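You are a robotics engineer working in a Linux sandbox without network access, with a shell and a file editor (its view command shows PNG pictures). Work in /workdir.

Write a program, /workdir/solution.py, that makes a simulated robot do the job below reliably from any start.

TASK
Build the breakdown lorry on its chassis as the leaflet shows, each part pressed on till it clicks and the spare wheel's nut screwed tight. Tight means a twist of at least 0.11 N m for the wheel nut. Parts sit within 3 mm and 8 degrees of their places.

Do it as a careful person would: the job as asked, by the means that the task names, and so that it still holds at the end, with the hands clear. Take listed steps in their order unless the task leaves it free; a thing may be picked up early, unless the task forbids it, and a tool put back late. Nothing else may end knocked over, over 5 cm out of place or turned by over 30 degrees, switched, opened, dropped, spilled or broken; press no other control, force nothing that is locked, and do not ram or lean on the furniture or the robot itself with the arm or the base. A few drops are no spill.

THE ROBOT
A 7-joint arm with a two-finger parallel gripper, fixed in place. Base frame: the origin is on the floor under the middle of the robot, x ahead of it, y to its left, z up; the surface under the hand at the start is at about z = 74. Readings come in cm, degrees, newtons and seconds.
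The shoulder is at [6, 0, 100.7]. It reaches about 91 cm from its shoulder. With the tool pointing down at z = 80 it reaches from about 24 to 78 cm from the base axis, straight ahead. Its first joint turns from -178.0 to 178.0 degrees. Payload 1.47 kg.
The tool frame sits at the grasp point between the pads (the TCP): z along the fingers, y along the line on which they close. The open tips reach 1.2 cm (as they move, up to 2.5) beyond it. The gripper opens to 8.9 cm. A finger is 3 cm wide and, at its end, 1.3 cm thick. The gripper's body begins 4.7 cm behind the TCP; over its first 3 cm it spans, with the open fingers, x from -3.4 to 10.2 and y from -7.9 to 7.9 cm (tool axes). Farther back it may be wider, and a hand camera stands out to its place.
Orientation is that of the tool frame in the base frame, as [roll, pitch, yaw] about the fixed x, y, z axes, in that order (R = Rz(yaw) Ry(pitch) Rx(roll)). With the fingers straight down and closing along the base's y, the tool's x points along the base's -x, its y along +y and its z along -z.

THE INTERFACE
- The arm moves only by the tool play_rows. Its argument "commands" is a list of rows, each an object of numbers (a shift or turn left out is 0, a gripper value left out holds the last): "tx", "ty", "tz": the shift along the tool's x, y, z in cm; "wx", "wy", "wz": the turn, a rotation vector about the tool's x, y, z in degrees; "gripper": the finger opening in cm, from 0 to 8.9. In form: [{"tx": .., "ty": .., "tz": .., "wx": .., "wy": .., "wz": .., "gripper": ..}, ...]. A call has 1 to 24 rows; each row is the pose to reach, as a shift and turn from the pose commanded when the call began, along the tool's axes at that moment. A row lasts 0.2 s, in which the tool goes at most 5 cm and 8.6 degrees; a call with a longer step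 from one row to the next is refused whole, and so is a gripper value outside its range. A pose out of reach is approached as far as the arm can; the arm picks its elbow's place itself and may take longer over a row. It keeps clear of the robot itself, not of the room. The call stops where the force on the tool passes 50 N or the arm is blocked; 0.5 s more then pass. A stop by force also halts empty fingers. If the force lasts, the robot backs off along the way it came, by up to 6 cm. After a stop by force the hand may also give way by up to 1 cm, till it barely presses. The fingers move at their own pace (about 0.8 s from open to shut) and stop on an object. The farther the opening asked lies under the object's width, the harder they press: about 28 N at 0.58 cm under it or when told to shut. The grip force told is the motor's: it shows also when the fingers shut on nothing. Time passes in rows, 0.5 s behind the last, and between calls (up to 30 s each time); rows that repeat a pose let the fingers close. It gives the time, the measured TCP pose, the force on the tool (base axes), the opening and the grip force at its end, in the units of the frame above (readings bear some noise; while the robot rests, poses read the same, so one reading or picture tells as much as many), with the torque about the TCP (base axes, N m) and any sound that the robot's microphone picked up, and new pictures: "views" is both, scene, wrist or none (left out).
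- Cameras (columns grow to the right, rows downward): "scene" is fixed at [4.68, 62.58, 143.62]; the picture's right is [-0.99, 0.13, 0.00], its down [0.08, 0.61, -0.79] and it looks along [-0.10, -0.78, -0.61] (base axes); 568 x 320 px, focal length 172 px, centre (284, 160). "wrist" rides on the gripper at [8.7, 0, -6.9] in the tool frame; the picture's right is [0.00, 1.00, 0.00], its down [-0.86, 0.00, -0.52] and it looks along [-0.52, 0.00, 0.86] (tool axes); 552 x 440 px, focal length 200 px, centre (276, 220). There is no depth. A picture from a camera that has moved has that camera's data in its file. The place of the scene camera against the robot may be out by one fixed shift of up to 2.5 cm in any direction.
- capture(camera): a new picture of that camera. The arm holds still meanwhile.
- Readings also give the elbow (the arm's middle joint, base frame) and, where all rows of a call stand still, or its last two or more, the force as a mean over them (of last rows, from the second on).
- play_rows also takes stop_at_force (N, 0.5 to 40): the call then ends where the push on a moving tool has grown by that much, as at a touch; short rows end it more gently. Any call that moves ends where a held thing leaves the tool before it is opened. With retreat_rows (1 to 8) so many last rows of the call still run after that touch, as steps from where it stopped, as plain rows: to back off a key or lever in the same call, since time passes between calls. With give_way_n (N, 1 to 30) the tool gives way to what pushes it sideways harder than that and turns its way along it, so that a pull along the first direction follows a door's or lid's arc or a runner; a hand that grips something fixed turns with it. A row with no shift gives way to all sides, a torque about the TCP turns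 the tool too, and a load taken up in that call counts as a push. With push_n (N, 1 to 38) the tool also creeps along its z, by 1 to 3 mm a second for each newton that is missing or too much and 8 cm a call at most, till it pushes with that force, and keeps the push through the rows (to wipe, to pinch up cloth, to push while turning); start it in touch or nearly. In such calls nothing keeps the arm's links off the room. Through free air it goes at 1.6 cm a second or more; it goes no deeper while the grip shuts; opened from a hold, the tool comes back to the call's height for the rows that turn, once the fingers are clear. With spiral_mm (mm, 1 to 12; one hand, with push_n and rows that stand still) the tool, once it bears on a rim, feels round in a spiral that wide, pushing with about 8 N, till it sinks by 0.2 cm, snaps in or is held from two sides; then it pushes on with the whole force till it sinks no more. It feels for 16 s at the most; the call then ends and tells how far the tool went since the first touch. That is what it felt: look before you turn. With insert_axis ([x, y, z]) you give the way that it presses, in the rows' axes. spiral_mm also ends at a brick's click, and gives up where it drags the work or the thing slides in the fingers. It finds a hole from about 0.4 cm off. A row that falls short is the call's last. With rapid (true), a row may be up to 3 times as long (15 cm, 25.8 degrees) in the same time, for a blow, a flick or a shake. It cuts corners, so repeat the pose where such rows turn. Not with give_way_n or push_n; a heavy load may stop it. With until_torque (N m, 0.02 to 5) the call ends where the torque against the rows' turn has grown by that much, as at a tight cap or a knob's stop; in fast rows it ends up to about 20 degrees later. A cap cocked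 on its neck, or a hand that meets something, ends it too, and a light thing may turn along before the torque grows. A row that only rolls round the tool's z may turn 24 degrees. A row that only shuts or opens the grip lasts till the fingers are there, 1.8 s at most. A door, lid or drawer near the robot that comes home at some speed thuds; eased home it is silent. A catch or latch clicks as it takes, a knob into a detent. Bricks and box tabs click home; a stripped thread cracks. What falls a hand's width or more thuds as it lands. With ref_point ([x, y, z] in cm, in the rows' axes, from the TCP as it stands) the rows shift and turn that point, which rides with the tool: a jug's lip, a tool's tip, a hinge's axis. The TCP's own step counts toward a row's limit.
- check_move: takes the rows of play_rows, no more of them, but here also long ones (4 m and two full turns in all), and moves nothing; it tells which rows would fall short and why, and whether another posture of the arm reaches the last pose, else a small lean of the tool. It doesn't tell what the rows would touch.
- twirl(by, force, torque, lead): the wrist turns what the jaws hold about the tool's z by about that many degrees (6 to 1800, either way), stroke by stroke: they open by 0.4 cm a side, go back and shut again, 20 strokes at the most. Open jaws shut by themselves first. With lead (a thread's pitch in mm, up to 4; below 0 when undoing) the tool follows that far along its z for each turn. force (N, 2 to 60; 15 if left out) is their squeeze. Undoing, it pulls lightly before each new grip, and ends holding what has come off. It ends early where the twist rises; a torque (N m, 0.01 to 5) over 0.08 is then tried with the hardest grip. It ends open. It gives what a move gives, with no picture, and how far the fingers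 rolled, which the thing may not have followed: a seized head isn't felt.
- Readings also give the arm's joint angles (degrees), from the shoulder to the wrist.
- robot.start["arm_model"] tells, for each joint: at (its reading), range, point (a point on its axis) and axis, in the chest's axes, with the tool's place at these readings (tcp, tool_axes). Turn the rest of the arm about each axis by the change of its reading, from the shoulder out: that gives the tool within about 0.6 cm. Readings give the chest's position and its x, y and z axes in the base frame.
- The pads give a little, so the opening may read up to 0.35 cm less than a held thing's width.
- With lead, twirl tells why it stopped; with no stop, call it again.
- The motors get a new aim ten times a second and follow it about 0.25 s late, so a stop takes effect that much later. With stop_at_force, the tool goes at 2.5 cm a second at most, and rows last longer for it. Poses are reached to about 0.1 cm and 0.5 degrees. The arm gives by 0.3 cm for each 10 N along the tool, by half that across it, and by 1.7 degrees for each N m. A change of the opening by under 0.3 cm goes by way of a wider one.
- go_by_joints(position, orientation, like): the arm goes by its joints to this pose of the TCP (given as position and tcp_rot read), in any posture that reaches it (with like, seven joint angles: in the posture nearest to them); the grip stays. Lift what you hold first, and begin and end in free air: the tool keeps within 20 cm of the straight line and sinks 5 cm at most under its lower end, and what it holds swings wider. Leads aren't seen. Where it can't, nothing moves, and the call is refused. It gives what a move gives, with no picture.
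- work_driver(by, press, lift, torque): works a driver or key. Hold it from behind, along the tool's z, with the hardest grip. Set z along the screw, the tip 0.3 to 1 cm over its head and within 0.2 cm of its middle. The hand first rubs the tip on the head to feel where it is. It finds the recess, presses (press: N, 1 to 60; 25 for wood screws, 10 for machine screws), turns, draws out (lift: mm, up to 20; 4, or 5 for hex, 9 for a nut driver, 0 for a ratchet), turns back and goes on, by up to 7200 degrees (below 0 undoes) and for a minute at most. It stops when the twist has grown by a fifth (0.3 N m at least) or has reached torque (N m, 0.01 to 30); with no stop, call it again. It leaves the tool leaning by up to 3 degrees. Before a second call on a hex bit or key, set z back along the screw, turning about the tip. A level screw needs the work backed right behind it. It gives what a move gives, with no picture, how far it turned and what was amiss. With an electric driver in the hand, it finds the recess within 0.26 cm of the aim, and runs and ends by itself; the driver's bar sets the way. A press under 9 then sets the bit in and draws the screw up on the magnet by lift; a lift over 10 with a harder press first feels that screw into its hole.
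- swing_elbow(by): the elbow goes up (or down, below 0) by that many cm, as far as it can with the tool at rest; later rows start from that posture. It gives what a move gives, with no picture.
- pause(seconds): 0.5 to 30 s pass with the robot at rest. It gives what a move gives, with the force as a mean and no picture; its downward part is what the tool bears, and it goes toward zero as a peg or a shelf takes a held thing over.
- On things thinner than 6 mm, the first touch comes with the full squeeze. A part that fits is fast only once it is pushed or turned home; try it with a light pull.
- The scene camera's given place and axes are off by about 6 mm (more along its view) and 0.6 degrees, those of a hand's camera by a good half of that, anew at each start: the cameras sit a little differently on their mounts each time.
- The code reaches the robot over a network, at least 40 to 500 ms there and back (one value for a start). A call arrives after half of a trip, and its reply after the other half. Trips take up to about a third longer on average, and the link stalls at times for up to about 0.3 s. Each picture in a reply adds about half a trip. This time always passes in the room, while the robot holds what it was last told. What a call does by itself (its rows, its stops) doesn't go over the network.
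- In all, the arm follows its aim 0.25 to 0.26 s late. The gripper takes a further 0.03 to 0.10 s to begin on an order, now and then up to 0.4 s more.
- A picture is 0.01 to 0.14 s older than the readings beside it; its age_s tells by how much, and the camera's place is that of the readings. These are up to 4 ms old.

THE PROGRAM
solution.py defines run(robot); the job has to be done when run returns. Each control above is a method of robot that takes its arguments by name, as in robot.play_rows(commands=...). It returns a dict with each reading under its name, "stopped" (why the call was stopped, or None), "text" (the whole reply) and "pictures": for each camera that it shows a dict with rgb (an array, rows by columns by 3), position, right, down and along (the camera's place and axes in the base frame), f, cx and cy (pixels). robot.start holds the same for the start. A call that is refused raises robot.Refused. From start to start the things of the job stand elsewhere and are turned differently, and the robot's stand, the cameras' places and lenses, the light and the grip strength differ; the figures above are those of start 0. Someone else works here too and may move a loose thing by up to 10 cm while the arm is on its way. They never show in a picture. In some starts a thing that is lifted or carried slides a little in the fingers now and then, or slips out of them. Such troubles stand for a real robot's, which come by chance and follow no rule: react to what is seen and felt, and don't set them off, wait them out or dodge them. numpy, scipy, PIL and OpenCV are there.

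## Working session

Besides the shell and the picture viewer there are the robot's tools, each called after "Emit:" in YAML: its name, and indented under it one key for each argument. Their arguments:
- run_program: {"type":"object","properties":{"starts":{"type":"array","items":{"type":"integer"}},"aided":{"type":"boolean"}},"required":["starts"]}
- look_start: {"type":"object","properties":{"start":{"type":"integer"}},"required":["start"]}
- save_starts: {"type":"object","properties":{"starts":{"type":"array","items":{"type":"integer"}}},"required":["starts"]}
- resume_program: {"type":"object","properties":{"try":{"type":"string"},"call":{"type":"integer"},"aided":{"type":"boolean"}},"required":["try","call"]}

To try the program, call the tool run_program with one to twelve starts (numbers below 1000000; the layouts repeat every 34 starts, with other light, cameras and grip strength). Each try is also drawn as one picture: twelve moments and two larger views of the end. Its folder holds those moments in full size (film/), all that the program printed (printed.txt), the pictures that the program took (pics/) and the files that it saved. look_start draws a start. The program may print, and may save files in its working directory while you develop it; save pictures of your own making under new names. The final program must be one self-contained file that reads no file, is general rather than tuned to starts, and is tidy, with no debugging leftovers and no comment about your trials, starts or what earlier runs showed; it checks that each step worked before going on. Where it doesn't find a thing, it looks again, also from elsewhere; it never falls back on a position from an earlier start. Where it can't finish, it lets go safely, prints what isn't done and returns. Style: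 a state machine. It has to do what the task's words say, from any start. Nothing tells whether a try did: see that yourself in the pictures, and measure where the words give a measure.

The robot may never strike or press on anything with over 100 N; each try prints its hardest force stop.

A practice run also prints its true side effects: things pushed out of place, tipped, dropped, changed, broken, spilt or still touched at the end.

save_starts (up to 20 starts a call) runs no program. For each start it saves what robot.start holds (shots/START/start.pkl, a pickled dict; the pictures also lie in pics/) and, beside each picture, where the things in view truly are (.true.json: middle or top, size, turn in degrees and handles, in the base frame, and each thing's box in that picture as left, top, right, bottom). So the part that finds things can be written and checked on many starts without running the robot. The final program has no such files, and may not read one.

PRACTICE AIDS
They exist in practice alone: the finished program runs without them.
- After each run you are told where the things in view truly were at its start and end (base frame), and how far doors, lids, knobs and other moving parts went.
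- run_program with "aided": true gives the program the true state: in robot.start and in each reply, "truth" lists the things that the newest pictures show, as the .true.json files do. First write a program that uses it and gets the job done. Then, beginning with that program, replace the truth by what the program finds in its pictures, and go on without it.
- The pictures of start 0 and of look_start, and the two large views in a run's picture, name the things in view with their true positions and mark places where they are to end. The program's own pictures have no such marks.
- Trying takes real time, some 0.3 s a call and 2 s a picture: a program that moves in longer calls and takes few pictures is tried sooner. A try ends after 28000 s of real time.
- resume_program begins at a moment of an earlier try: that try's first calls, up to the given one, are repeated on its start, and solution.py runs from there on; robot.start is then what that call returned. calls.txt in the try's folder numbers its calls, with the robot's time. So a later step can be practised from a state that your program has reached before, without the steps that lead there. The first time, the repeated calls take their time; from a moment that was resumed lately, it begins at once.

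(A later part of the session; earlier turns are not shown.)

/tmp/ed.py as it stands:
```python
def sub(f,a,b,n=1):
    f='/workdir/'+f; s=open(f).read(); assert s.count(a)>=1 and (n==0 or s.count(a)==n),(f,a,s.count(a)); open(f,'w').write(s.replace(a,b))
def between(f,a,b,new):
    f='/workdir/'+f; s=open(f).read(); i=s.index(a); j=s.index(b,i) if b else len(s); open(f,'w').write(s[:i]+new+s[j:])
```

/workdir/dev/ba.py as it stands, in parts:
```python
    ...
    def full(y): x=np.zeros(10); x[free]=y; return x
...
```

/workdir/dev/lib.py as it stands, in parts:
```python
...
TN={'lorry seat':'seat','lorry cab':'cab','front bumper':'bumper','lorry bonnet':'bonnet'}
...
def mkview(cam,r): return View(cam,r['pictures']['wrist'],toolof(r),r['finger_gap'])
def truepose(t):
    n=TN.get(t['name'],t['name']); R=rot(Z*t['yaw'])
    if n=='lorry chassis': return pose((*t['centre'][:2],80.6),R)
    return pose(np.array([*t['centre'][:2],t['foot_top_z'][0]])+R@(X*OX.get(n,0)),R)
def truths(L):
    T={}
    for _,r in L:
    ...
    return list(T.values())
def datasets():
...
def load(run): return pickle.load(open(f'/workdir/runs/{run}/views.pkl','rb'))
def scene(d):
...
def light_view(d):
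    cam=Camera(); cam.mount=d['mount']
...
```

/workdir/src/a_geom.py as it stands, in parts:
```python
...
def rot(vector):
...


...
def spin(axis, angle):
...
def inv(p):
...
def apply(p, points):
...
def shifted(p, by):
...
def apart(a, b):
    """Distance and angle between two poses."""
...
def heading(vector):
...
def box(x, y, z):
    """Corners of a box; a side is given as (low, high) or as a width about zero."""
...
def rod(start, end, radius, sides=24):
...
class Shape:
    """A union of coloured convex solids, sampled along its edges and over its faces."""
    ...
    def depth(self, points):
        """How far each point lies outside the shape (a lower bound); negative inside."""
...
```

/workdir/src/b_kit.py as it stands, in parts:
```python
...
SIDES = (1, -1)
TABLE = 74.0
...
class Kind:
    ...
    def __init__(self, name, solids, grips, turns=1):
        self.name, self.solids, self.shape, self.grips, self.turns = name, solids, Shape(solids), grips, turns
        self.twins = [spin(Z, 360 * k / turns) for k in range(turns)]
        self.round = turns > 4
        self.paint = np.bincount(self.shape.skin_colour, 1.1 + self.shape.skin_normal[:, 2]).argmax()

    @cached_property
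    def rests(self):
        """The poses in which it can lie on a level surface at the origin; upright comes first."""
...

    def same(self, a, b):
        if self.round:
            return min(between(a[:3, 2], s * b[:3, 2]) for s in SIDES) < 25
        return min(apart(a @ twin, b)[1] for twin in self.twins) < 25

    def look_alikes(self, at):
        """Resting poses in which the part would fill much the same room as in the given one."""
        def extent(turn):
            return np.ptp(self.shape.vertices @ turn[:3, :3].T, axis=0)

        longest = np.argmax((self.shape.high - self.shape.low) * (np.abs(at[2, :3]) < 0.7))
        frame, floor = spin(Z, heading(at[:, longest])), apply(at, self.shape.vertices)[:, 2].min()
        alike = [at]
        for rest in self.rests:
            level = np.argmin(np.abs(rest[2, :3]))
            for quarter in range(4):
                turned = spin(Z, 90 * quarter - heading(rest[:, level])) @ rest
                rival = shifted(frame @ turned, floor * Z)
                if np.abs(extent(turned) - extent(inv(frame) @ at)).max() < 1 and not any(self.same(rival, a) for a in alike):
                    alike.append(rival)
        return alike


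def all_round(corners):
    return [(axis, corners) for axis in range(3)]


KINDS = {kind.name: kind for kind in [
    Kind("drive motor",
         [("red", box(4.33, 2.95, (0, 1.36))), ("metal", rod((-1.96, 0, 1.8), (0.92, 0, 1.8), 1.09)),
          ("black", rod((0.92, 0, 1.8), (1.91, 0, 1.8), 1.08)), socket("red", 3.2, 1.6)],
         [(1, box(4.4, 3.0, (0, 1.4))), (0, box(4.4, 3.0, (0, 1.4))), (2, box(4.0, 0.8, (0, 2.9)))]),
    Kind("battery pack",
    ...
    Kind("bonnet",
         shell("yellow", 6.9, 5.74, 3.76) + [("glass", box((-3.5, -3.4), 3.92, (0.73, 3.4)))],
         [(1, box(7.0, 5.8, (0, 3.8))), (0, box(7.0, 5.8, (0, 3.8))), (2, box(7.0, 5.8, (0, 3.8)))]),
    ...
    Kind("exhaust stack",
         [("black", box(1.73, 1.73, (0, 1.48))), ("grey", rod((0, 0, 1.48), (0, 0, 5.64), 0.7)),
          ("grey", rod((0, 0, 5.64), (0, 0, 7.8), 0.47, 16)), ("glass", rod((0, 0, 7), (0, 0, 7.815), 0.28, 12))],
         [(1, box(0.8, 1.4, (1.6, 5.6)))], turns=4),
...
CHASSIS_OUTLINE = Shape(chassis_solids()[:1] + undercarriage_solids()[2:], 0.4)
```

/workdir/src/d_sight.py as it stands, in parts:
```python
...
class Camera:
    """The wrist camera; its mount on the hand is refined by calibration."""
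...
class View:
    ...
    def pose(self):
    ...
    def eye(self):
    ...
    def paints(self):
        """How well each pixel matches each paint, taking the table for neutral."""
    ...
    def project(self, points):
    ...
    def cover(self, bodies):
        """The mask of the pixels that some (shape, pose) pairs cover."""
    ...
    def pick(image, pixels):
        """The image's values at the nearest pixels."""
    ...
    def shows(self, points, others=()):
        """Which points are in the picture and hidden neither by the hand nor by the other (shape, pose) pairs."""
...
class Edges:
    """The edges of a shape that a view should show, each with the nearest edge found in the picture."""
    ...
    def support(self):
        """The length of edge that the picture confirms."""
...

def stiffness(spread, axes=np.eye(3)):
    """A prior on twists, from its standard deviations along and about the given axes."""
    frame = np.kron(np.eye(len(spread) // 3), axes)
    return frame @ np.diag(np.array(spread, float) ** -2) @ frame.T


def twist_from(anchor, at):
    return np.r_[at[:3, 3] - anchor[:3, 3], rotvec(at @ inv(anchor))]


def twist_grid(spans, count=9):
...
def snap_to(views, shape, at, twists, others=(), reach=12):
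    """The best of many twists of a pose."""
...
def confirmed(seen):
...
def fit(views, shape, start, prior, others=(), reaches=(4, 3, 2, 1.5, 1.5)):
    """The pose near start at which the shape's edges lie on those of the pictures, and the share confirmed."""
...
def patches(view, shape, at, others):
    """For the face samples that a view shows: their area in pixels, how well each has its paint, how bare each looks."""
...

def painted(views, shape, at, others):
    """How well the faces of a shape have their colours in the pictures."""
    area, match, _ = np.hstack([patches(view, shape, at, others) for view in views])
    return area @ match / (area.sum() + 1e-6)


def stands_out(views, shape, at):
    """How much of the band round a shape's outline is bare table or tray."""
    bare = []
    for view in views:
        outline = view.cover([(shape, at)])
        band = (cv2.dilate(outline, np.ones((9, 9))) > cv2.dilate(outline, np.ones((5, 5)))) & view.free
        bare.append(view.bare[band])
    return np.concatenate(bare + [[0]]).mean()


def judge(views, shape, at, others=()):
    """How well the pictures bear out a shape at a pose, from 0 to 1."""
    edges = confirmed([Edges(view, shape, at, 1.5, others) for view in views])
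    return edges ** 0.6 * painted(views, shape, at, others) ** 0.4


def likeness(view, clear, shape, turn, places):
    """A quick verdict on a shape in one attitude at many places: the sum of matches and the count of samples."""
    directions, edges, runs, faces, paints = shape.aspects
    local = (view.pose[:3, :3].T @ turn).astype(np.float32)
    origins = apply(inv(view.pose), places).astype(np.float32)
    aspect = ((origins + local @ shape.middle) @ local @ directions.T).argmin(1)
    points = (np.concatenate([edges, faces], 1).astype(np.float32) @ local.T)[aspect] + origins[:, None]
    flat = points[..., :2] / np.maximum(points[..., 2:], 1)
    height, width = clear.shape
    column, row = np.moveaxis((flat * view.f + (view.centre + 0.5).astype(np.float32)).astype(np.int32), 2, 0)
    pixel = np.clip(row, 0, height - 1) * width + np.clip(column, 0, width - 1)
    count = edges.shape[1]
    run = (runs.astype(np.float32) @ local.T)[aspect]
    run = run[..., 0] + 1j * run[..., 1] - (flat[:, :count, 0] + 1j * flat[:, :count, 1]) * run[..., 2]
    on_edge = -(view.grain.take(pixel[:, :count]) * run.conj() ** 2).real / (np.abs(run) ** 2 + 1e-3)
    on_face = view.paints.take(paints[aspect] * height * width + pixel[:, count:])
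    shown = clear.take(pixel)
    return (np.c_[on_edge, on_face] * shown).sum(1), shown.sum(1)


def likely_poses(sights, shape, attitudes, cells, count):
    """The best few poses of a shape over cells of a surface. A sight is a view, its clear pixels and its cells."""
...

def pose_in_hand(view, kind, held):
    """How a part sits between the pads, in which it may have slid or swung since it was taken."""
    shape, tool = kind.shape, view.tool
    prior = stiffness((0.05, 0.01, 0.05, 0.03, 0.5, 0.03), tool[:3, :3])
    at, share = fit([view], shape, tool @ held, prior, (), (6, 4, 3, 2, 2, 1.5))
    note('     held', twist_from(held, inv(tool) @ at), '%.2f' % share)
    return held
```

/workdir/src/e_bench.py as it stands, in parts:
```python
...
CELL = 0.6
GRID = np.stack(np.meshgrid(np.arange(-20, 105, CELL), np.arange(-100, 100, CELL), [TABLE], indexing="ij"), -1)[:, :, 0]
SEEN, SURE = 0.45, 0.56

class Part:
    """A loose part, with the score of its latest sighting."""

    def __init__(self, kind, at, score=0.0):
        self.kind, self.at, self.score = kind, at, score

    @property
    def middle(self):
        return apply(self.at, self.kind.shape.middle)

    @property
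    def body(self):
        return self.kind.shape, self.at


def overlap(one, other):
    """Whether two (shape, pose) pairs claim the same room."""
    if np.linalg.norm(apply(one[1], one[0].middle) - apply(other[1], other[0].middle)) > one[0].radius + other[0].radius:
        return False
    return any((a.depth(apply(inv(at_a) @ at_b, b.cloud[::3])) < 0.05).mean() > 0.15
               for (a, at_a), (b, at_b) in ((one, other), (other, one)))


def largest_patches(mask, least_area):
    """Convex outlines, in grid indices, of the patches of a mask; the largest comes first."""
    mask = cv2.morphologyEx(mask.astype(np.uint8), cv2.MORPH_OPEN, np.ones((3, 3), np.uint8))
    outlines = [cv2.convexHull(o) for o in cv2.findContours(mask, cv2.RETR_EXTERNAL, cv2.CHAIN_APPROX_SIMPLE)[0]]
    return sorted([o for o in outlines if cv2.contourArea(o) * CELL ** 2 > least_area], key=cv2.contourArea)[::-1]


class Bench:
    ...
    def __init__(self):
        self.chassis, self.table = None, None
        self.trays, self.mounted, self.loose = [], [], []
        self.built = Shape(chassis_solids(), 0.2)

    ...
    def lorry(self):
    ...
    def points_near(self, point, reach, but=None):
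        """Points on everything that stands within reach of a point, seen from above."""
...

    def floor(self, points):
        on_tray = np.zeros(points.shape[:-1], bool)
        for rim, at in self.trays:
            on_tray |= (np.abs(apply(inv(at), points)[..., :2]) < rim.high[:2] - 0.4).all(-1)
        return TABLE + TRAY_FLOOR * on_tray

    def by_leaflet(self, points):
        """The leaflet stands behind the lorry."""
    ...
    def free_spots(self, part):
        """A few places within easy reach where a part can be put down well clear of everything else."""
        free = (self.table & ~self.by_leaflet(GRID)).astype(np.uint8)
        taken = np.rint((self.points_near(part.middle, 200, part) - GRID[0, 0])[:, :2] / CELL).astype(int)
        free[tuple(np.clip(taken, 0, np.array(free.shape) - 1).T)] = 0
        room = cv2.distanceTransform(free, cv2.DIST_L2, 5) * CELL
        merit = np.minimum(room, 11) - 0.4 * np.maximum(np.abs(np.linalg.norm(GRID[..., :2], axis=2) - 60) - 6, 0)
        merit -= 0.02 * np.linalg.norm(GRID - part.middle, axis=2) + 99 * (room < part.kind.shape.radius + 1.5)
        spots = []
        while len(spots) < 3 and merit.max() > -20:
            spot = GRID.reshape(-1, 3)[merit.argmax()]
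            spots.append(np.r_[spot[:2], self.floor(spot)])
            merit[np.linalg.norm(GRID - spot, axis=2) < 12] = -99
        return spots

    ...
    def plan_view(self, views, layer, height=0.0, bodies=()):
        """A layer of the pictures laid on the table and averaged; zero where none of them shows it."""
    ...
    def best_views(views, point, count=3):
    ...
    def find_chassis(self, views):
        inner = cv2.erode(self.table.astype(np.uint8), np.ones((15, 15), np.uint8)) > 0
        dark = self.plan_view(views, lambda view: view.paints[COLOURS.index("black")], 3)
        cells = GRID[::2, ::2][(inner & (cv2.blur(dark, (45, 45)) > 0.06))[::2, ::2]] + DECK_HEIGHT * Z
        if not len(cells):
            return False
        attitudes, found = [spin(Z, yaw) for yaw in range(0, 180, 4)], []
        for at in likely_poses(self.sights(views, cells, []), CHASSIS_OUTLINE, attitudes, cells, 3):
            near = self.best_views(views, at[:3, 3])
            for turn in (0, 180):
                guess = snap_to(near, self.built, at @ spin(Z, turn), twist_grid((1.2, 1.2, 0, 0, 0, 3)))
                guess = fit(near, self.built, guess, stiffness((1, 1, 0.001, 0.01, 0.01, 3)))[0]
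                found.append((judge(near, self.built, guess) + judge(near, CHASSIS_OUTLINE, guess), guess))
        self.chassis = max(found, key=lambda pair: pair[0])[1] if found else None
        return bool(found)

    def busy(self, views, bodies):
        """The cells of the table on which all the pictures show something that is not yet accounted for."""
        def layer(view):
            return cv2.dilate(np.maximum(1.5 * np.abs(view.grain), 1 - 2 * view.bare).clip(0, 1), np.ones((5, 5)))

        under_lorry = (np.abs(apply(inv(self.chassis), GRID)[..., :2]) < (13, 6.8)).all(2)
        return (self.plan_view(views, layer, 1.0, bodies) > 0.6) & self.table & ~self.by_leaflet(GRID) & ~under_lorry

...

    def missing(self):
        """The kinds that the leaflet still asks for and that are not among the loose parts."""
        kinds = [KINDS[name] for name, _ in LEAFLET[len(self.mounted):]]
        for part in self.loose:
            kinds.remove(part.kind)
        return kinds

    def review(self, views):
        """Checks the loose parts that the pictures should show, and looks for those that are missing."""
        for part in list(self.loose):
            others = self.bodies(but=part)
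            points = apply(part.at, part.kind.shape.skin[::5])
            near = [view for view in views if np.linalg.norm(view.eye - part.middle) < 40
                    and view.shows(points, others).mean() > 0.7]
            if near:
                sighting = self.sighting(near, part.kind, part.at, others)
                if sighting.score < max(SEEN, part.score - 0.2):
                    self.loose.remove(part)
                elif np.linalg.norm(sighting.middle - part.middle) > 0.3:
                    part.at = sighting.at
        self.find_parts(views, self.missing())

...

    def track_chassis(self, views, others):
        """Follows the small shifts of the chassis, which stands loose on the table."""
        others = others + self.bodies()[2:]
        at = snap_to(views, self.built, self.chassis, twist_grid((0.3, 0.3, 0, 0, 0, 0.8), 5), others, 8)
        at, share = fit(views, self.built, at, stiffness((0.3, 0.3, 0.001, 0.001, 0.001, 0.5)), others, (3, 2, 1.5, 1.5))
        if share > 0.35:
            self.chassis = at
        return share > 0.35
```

View /tmp/o.png

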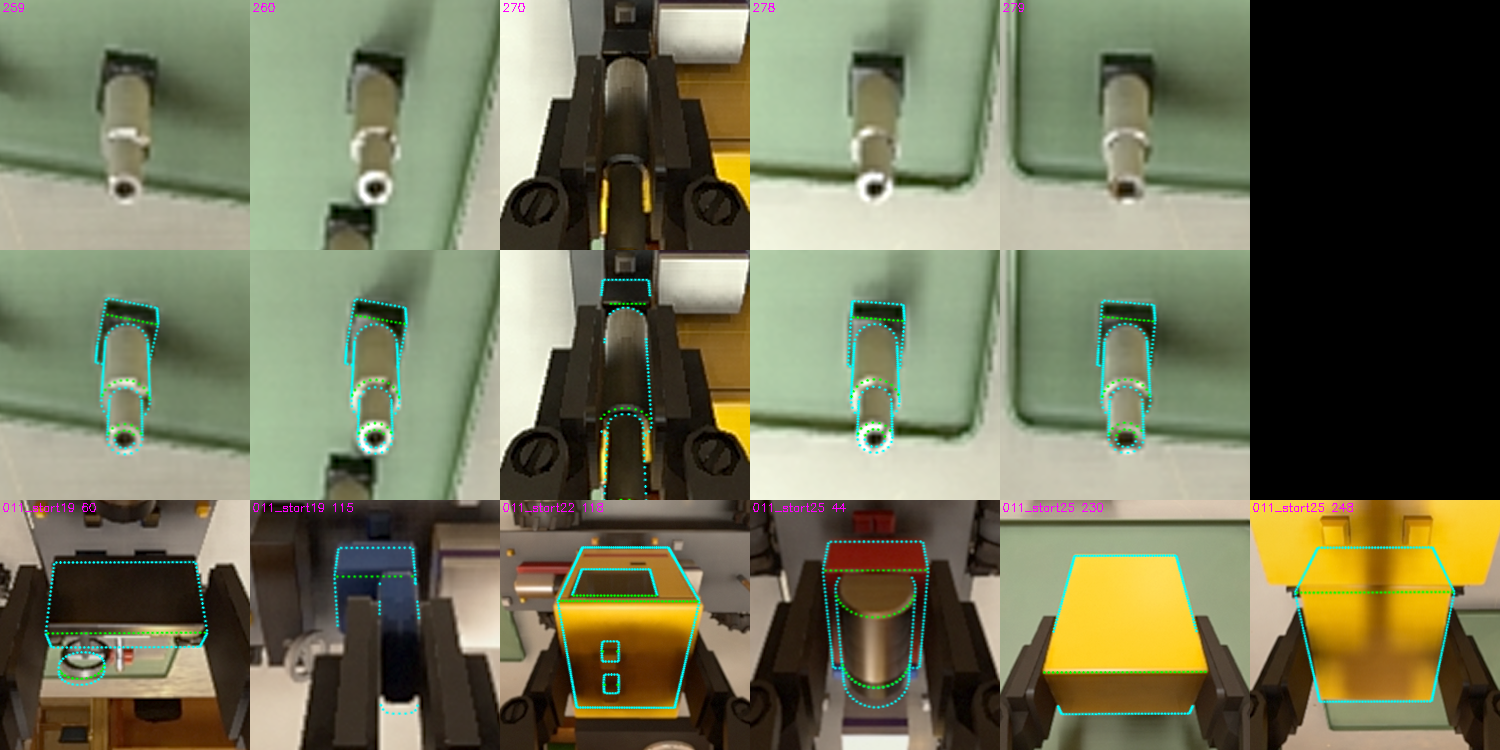

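```bash
cd /workdir && python - <<'E'
import sys; sys.path.insert(0,'/tmp')
from ed import *
# ---- kit
sub('src/b_kit.py','''[("glass", box((-3.5, -3.4), 3.92, (0.73, 3.4)))],''','''[("glass", box((-3.48, -3.4), 3.92, (0.73, 3.4)))]
         + [("metal", box((-3.53, -3.4), 3.6, (z - 0.1, z + 0.1))) for z in (1.05, 1.56, 2.07, 2.58, 3.09)],''')
sub('src/b_kit.py','''("grey", rod((0, 0, 1.48), (0, 0, 5.64), 0.7)),
          ("grey", rod((0, 0, 5.64)''','''("metal", rod((0, 0, 1.48), (0, 0, 5.64), 0.7)),
          ("metal", rod((0, 0, 5.64)''')
sub('src/b_kit.py','''        self.paint = np.bincount(self.shape.skin_colour, 1.1 + self.shape.skin_normal[:, 2]).argmax()
''','''        self.hull = Shape([("metal", self.shape.vertices)], 0.25)
        areas = np.bincount(self.shape.skin_colour)
        self.paints = np.flatnonzero(areas > 0.2 * areas.sum())
''')
between('src/b_kit.py','    def look_alikes','def all_round','''    def standing(self, attitude, middle, floor):
        """The part in that attitude on a floor, straight under or over a middle."""
        across = (middle - apply(attitude, self.shape.middle)) * (1, 1, 0)
        return shifted(attitude, across + Z * (floor - apply(attitude, self.shape.vertices)[:, 2].min()))

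    def look_alikes(self, at):
        """The resting attitudes in which the part would fill much the same room as in the given one."""
        def extent(turn):
            return np.ptp(self.shape.vertices @ turn[:3, :3].T, axis=0)

        longest = np.argmax((self.shape.high - self.shape.low) * (np.abs(at[2, :3]) < 0.7))
        frame, alike = spin(Z, heading(at[:, longest])), []
        for rest, quarter in itertools.product(self.rests, range(4)):
            turned = spin(Z, 90 * quarter - heading(rest[:, np.argmin(np.abs(rest[2, :3]))])) @ rest
            fills = np.abs(extent(turned) - extent(inv(frame) @ at)).max() < max(1, 0.4 * self.shape.radius)
            if fills and not any(self.same(frame @ turned, other) for other in alike):
                alike.append(frame @ turned)
        return alike


''')
sub('src/b_kit.py','''    def same(self, a, b):
        if self.round:
            return min(between(a[:3, 2], s * b[:3, 2]) for s in SIDES) < 25
        return min(apart(a @ twin, b)[1] for twin in self.twins) < 25
''','''    def same(self, a, b, within=25):
        if self.round:
            return min(between(a[:3, 2], s * b[:3, 2]) for s in SIDES) < within
        return min(apart(a @ twin, b)[1] for twin in self.twins) < within
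''')
# ---- sight
between('src/d_sight.py','def stiffness(','def twist_from','''def stiffness(spread, axes=np.eye(3), lever=np.zeros(3)):
    """A prior on twists, from its standard deviations along and about some axes at a lever from the origin."""
    frame = np.kron(np.eye(len(spread) // 3), axes.T)
    frame[:3, 3:6] = axes.T @ np.radians(np.cross(np.eye(3), lever)).T
    return frame.T @ np.diag(np.array(spread, float) ** -2) @ frame


''')
between('src/d_sight.py','def painted(','def stands_out','')
between('src/d_sight.py','def judge(','def likeness','''def judge(views, shape, at, others=()):
    """How well the pictures bear out a shape at a pose: a score from 0 to 1, and the weight of the evidence."""
    seen = [Edges(view, shape, at, 1.5, others) for view in views]
    area, match, bare = np.hstack([patches(view, shape, at, others) for view in views])
    score = confirmed(seen) ** 0.6 * (area @ match / (area.sum() + 1e-6)) ** 0.4
    weight = sum(edges.support() - 0.4 * edges.size.sum() for edges in seen)
    return score, weight + 0.25 * area @ np.log((match + 0.2) / (np.maximum(bare, 0.3) + 0.2))


''')
between('src/d_sight.py','def pose_in_hand',None,'''def pose_in_hand(view, kind, held, pivot, loose):
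    """How a part sits between the pads, where it may have slid down or swung about a pivot; and the score of that."""
    shape, tool, rivals = kind.shape, view.tool, []
    for slide, swing in itertools.product((0, 0.45, 0.9, 1.4), (0, -9, 9, -20, 20)):
        start = tool @ pose(pivot + slide * Z, rot(Y * swing)) @ pose(-pivot) @ held
        lever = apply(tool, pivot + slide * Z) - start[:3, 3]
        prior = stiffness((0.05 if loose else 0.006, 0.003, 0.3, 0.02, 3, 0.02), tool[:3, :3], lever)
        at = fit([view], shape, start, prior, (), (5, 4, 3, 2, 1.5))[0]
        score, weight = judge([view], shape, at)
        rivals.append((weight - 8 * apart(tool @ held, at)[0] - 0.6 * apart(tool @ held, at)[1], score, inv(tool) @ at))
    _, score, best = max(rivals, key=lambda rival: rival[0])
    distance, angle = apart(held, best)
    return (best if loose or distance > 0.16 or angle > 1.8 else held), score
''')
# ---- bench
between('src/e_bench.py','class Part:','def largest_patches','''class Part:
    """A loose part, with the verdict on its latest sighting."""

    def __init__(self, kind, at, score=0.0, weight=0.0):
        self.kind, self.at, self.score, self.weight = kind, at, score, weight

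    @property
    def middle(self):
        return apply(self.at, self.kind.shape.middle)

    @property
    def body(self):
        return self.kind.shape, self.at

    def share_within(self, shape, at, skin):
        """How much of the part lies in a shape, or less than the skin outside it."""
        if np.linalg.norm(self.middle - apply(at, shape.middle)) > self.kind.shape.radius + shape.radius:
            return 0
        return (shape.depth(apply(inv(at) @ self.at, self.kind.shape.cloud[::3])) < skin).mean()

    def overlaps(self, other):
        return max(a.share_within(b.kind.hull, b.at, 0.05) for a, b in ((self, other), (other, self))) > 0.15


''')
sub('src/e_bench.py','''    def floor(self, points):''','''    def relief(self, reach, but=None):
        """For each cell of the grid, the highest top within reach."""
        tops = np.full(GRID.shape[:2], TABLE, np.float32)
        points = self.points_near(GRID[0, 0], np.inf, but)
        np.maximum.at(tops, cell_of(points), points[:, 2])
        return cv2.dilate(tops, cv2.getStructuringElement(cv2.MORPH_ELLIPSE, (2 * round(reach / CELL) + 1,) * 2))

    def floor(self, points):''')
sub('src/e_bench.py','''class Part:''','''def cell_of(points):
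    return tuple(np.clip(np.rint((points - GRID[0, 0])[:, :2] / CELL).astype(int), 0, np.array(GRID.shape[:2]) - 1).T)


class Part:''')
sub('src/e_bench.py','''        free = (self.table & ~self.by_leaflet(GRID)).astype(np.uint8)
        taken = np.rint((self.points_near(part.middle, 200, part) - GRID[0, 0])[:, :2] / CELL).astype(int)
        free[tuple(np.clip(taken, 0, np.array(free.shape) - 1).T)] = 0
        room = cv2.distanceTransform(free, cv2.DIST_L2, 5) * CELL
''','''        free = self.table & ~self.by_leaflet(GRID) & (self.relief(0, part) <= TABLE)
        room = cv2.distanceTransform(free.astype(np.uint8), cv2.DIST_L2, 5) * CELL
''')
sub('src/e_bench.py','judge(near, self.built, guess) + judge(near, CHASSIS_OUTLINE, guess)','judge(near, self.built, guess)[0] + judge(near, CHASSIS_OUTLINE, guess)[0]')
between('src/e_bench.py','        under_lorry =','    def missing(self)','''        local = np.abs(apply(inv(self.chassis), GRID)[..., :2])
        under_lorry = (local < (13, 6.8)).all(2) | (local < (15.3, 4)).all(2)
        return (self.plan_view(views, layer, 1.0, bodies) > 0.6) & self.table & ~self.by_leaflet(GRID) & ~under_lorry

    @staticmethod
    def verdict(views, kind, at, others):
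        score, weight = judge(views, kind.shape, at, others)
        return Part(kind, at, score ** 0.8 * stands_out(views, kind.shape, at, others) ** 0.2, weight)

    def sighting(self, views, kind, at, others):
        """A part fitted near a rough pose by sliding and turning it on its floor."""
        if not views:
            return Part(kind, at)
        at = snap_to(views, kind.shape, at, twist_grid((0.5, 0.5, 0, 0, 0, 9), 5), others, 6)
        at = fit(views, kind.shape, at, stiffness((1, 1, 0.003, 0.02, 0.02, 5)), others, (3, 2, 1.5))[0]
        return self.verdict(views, kind, at, others)

    def leaning(self, views, part, others):
        """A part fitted freely, since it may lean on something."""
        shape, at = part.kind.shape, part.at
        for spans, reach in (((0.8, 0.8, 0.8, 18, 18, 9), 14), ((0.3, 0.3, 0.3, 7, 7, 4), 7)):
            twists = twist_grid(spans, 5)
            twists[:, :3] += np.cross(np.radians(twists[:, 3:]), at[:3, 3] - apply(at, shape.middle))
            at = snap_to(views, shape, at, twists, others, reach)
        at = fit(views, shape, at, stiffness((1, 1, 1, 8, 8, 5)), others, (4, 3, 2, 1.5, 1.5))[0]
        sunk = apply(at, shape.vertices)[:, 2].min() < TABLE - 0.3
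        return Part(part.kind, at) if sunk else self.verdict(views, part.kind, at, others)

    def candidates(self, views, kinds, toppled, cells, masks):
        """Sightings of some kinds on some cells, upright only or lying anyhow; pixels under the masks are left out."""
        sights, bodies, found = self.sights(views, cells, masks), self.bodies(), []
        for kind in sorted(set(kinds), key=lambda kind: kind.name):
            tinted = np.zeros(len(cells))
            for view, _, mine in sights:
                tint = cv2.dilate(view.paints[kind.paints].max(0), np.ones((9, 9)))
                tinted[mine] += view.pick(tint, view.project(cells[mine] + Z))
            keep = tinted > 0.4
            if not keep.any():
                continue
            kept = [(view, clear, (np.cumsum(keep) - 1)[mine[keep[mine]]]) for view, clear, mine in sights if keep[mine].any()]
            step = 10 if kind.shape.radius > 4 else 15
            attitudes = [spin(Z, yaw) @ rest for rest in (kind.rests if toppled else kind.rests[:1])
                         for yaw in range(0, 360 // kind.turns if abs(rest[2, 2]) > 0.99 else 360, step)]
            for at in likely_poses(kept, kind.shape, attitudes, cells[keep], 3 + 2 * kinds.count(kind) + 3 * toppled):
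                found.append(self.sighting(self.best_views(views, apply(at, kind.shape.middle)), kind, at, bodies))
        return found

    def has_room(self, part):
        fixed = any(part.share_within(shape, at, -0.1) > 0.1 for shape, at in self.lorry() + self.trays)
        return not fixed and not any(part.overlaps(other) for other in self.loose)

    def accept(self, found, least):
        """Takes the best sightings of missing kinds for loose parts."""
        for part in sorted(found, key=lambda part: -part.score):
            misled = any(kind is part.kind and np.linalg.norm(part.middle - spot) < 2 for kind, spot in self.mirages)
            if part.score > least + 0.1 * misled and part.kind in self.missing() and self.has_room(part):
                self.loose.append(part)

    def find_parts(self, views, least):
        """Looks on the table for the missing parts: first for upright ones, then for ones that lie or lean anyhow."""
        found = []
        for toppled in (False, True):
            if self.missing():
                cells = GRID[self.busy(views, self.bodies())]
                cells[:, 2] = self.floor(cells)
                found += self.candidates(views, self.missing(), toppled, cells, self.bodies())
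                self.accept(found, least if toppled else SURE)
        self.try_leaning(views, found, least)

    def find_on_lorry(self, views):
        over = (np.abs(apply(inv(self.chassis), GRID)[..., :2]) < (16, 6)).all(2)
        cells = np.vstack([np.c_[GRID[over][:, :2], self.relief(reach)[over]] for reach in (0.6, 1.8)])
        found = self.candidates(views, self.missing(), True, cells[cells[:, 2] > TABLE + 3], [])
        self.accept(found, SURE)
        self.try_leaning(views, found, SEEN + 0.05)

    def try_leaning(self, views, found, least):
        hopeful = [part for part in found if part.kind in self.missing() and part.score > 0.25
                   and not any(part.overlaps(other) for other in self.loose)]
        hopeful = sorted(hopeful, key=lambda part: -part.score)[:4]
        self.accept([self.leaning(self.best_views(views, part.middle), part, self.bodies()) for part in hopeful], least + 0.05)

''')
between('src/e_bench.py','    def review(','    def track_chassis','''    def review(self, views, least):
        """Checks the loose parts that the pictures should show, and looks for those that are missing."""
        for part in list(self.loose):
            others = self.bodies(but=part)
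            points = apply(part.at, part.kind.shape.skin[::5])
            near = [view for view in self.best_views(views, part.middle)
                    if np.linalg.norm(view.eye - part.middle) < 40 and view.shows(points, others).mean() > 0.7]
            if near:
                sighting = self.sighting(near, part.kind, part.at, others)
                if sighting.score < max(SEEN - 0.05, part.score - 0.25):
                    self.loose.remove(part)
                elif np.linalg.norm(sighting.middle - part.middle) > 0.3:
                    part.at = sighting.at
        self.find_parts(views, least)

    def study(self, views, part, thorough):
        """Settles which way round a part lies, and how, from close pictures. Returns how clear the choice was."""
        kind, others = part.kind, self.bodies(but=part)
        floor, lowest = self.floor(part.middle), apply(part.at, kind.shape.vertices)[:, 2].min()
        starts = [kind.standing(attitude, part.middle, floor if lowest < floor + 1.5 else lowest)
                  for attitude in kind.look_alikes(part.at)]
        starts = [part.at] + [at for at in starts if not kind.same(at, part.at, 4) or abs(at[2, 3] - part.at[2, 3]) > 0.1]
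        rivals = sorted((self.sighting(views, kind, at, others) for at in starts), key=lambda rival: -rival.weight)
        for flat in rivals[:6 if thorough or rivals[0].score < SURE else 1]:
            free = self.leaning(views, flat, others)
            if between(free.at[2, :3], flat.at[2, :3]) > 5 or abs(free.middle[2] - flat.middle[2]) > 0.25:
                free.weight -= 10 + 0.05 * abs(free.weight)
                rivals.append(free)
        for rival in rivals:
            rival.weight += 15 * (rival.at[2, 2] > 0.99)
        self.rivals = rivals = sorted(rivals, key=lambda rival: -rival.weight)
        twin = min(kind.twins, key=lambda twin: apart(rivals[0].at @ twin, part.at)[1])
        part.at, part.score = rivals[0].at @ twin, rivals[0].score
        return rivals[0].weight - max((rival.weight for rival in rivals if not kind.same(rival.at, part.at)), default=-np.inf)

''')
sub('src/e_bench.py','''        self.trays, self.mounted, self.loose = [], [], []
''','''        self.trays, self.mounted, self.loose, self.mirages = [], [], [], []
''')
sub('src/d_sight.py','''def stands_out(views, shape, at):
    """How much of the band round a shape's outline is bare table or tray."""''','''def stands_out(views, shape, at, others):
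    """How much of the band round a shape's outline is bare table or tray, or belongs to something known."""''')
sub('src/d_sight.py','''        bare.append(view.bare[band])
''','''        bare.append(np.maximum(view.bare[band], 0.6 * view.cover(others)[band]))
''')
E
cat > dev/t_find.py <<'E'
from lib import *
def sets():
    for s,L in datasets():
        cam=Camera(); V=[mkview(cam,r) for _,r in L if 'wrist' in (r.get('pictures') or {})]
        yield f'old{s}',V,truths(L),cam
def newsets(runs):
    for run in runs:
        L=load(run); i=[k for k,d in enumerate(L) if d['state']!='survey'][0]; _,B=scene(L[i])
        V=[light_view(dict(d,mount=L[i]['mount'])) for d in L[:i]]
        T={(t['name'],tuple(np.round(t['centre']))):t for d in L[:i] for t in d['truth']}
        yield run,V,list(T.values()),B
if __name__=='__main__':
  for run,V,T,B in newsets(sys.argv[1:]):
    B.loose=[]; t0=time.time(); F=[]; acc=B.accept
    def spy(found,least): F.extend(found); acc(found,least)
    B.accept=spy; B.find_parts(V,SEEN); T=[t for t in T if TN.get(t['name'],t['name']) in KINDS]
    def right(p): return [t for t in T if TN.get(t['name'],t['name'])==p.kind.name and np.linalg.norm(t['centre'][:2]-p.middle[:2])<1.2]
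    o=[]
    for p in sorted(B.loose,key=lambda p:p.score):
        r=right(p); bad='' if r and (r[0]['tilt'] or p.kind.same(p.at,truepose(r[0]))) else '?' if r else '!GHOST%s'%p.middle
        if bad or len(o)<3: o.append(f'{p.kind.name}{bad} {p.score:.2f}')
    G=sorted({id(p):p for p in F if not right(p) and B.has_room(p)}.values(),key=lambda p:-p.score)[:2]
    print(run,'%.0fs'%(time.time()-t0),'; '.join(o),'| missing',[k.name for k in B.missing()],'| ghosts',[(p.kind.name,round(p.score,2)) for p in G])
E
export OPENBLAS_NUM_THREADS=1 MALLOC_MMAP_THRESHOLD_=1000000000 MALLOC_TRIM_THRESHOLD_=1000000000; python dev/t_find.py 011_start0 011_start12 011_start14 & python dev/t_find.py 011_start19 011_start22 011_start25 010_start17; wait
```

```text
011_start0 24s exhaust stack 0.60; exhaust stack 0.61; drive motor 0.64 | missing [] | ghosts [('battery pack', np.float64(0.49)), ('bumper', np.float64(0.41))]
011_start12 18s exhaust stack 0.56; exhaust stack 0.61; drive motor 0.64 | missing [] | ghosts [('exhaust stack', np.float64(0.43)), ('bumper', np.float64(0.43))]
011_start14 15s exhaust stack 0.63; drive motor 0.64; exhaust stack 0.65 | missing [] | ghosts [('bumper', np.float64(0.37)), ('exhaust stack', np.float64(0.32))]
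011_start19 29s drive motor 0.56; exhaust stack 0.60; exhaust stack 0.61 | missing [] | ghosts [('battery pack', np.float64(0.48)), ('bumper', np.float64(0.42))]
011_start22 17s exhaust stack 0.52; exhaust stack!GHOST[61.21 -6.06 74.77] 0.53; spare wheel 0.56; crane post? 0.60; bumper? 0.74 | missing [] | ghosts [('bumper', np.float64(0.38)), ('bumper', np.float64(0.38))]
011_start25 16s exhaust stack 0.48; crane jib 0.59; wheel nut 0.59 | missing [] | ghosts [('bumper', np.float64(0.39)), ('bumper', np.float64(0.34))]Traceback (most recent call last):
  File "/workdir/dev/t_find.py", line 16, in <module>
    B.accept=spy; B.find_parts(V,SEEN); T=[t for t in T if TN.get(t['name'],t['name']) in KINDS]
                  ~~~~~~~~~~~~^^^^^^^^
  File "/workdir/src/e_bench.py", line 230, in find_parts
    cells = GRID[self.busy(views, self.bodies())]
                 ~~~~~~~~~^^^^^^^^^^^^^^^^^^^^^^
  File "/workdir/src/e_bench.py", line 169, in busy
    return (self.plan_view(views, layer, 1.0, bodies) > 0.6) & self.table & ~self.by_leaflet(GRID) & ~under_lorry
           ~~~~~~~~~~~~~~~~~~~~~~~~~~~~~~~~~~~~~~~~~~~~~~~~~~^~~~~~~~~~~~
TypeError: unsupported operand type(s) for &: 'bool' and 'NoneType'
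```

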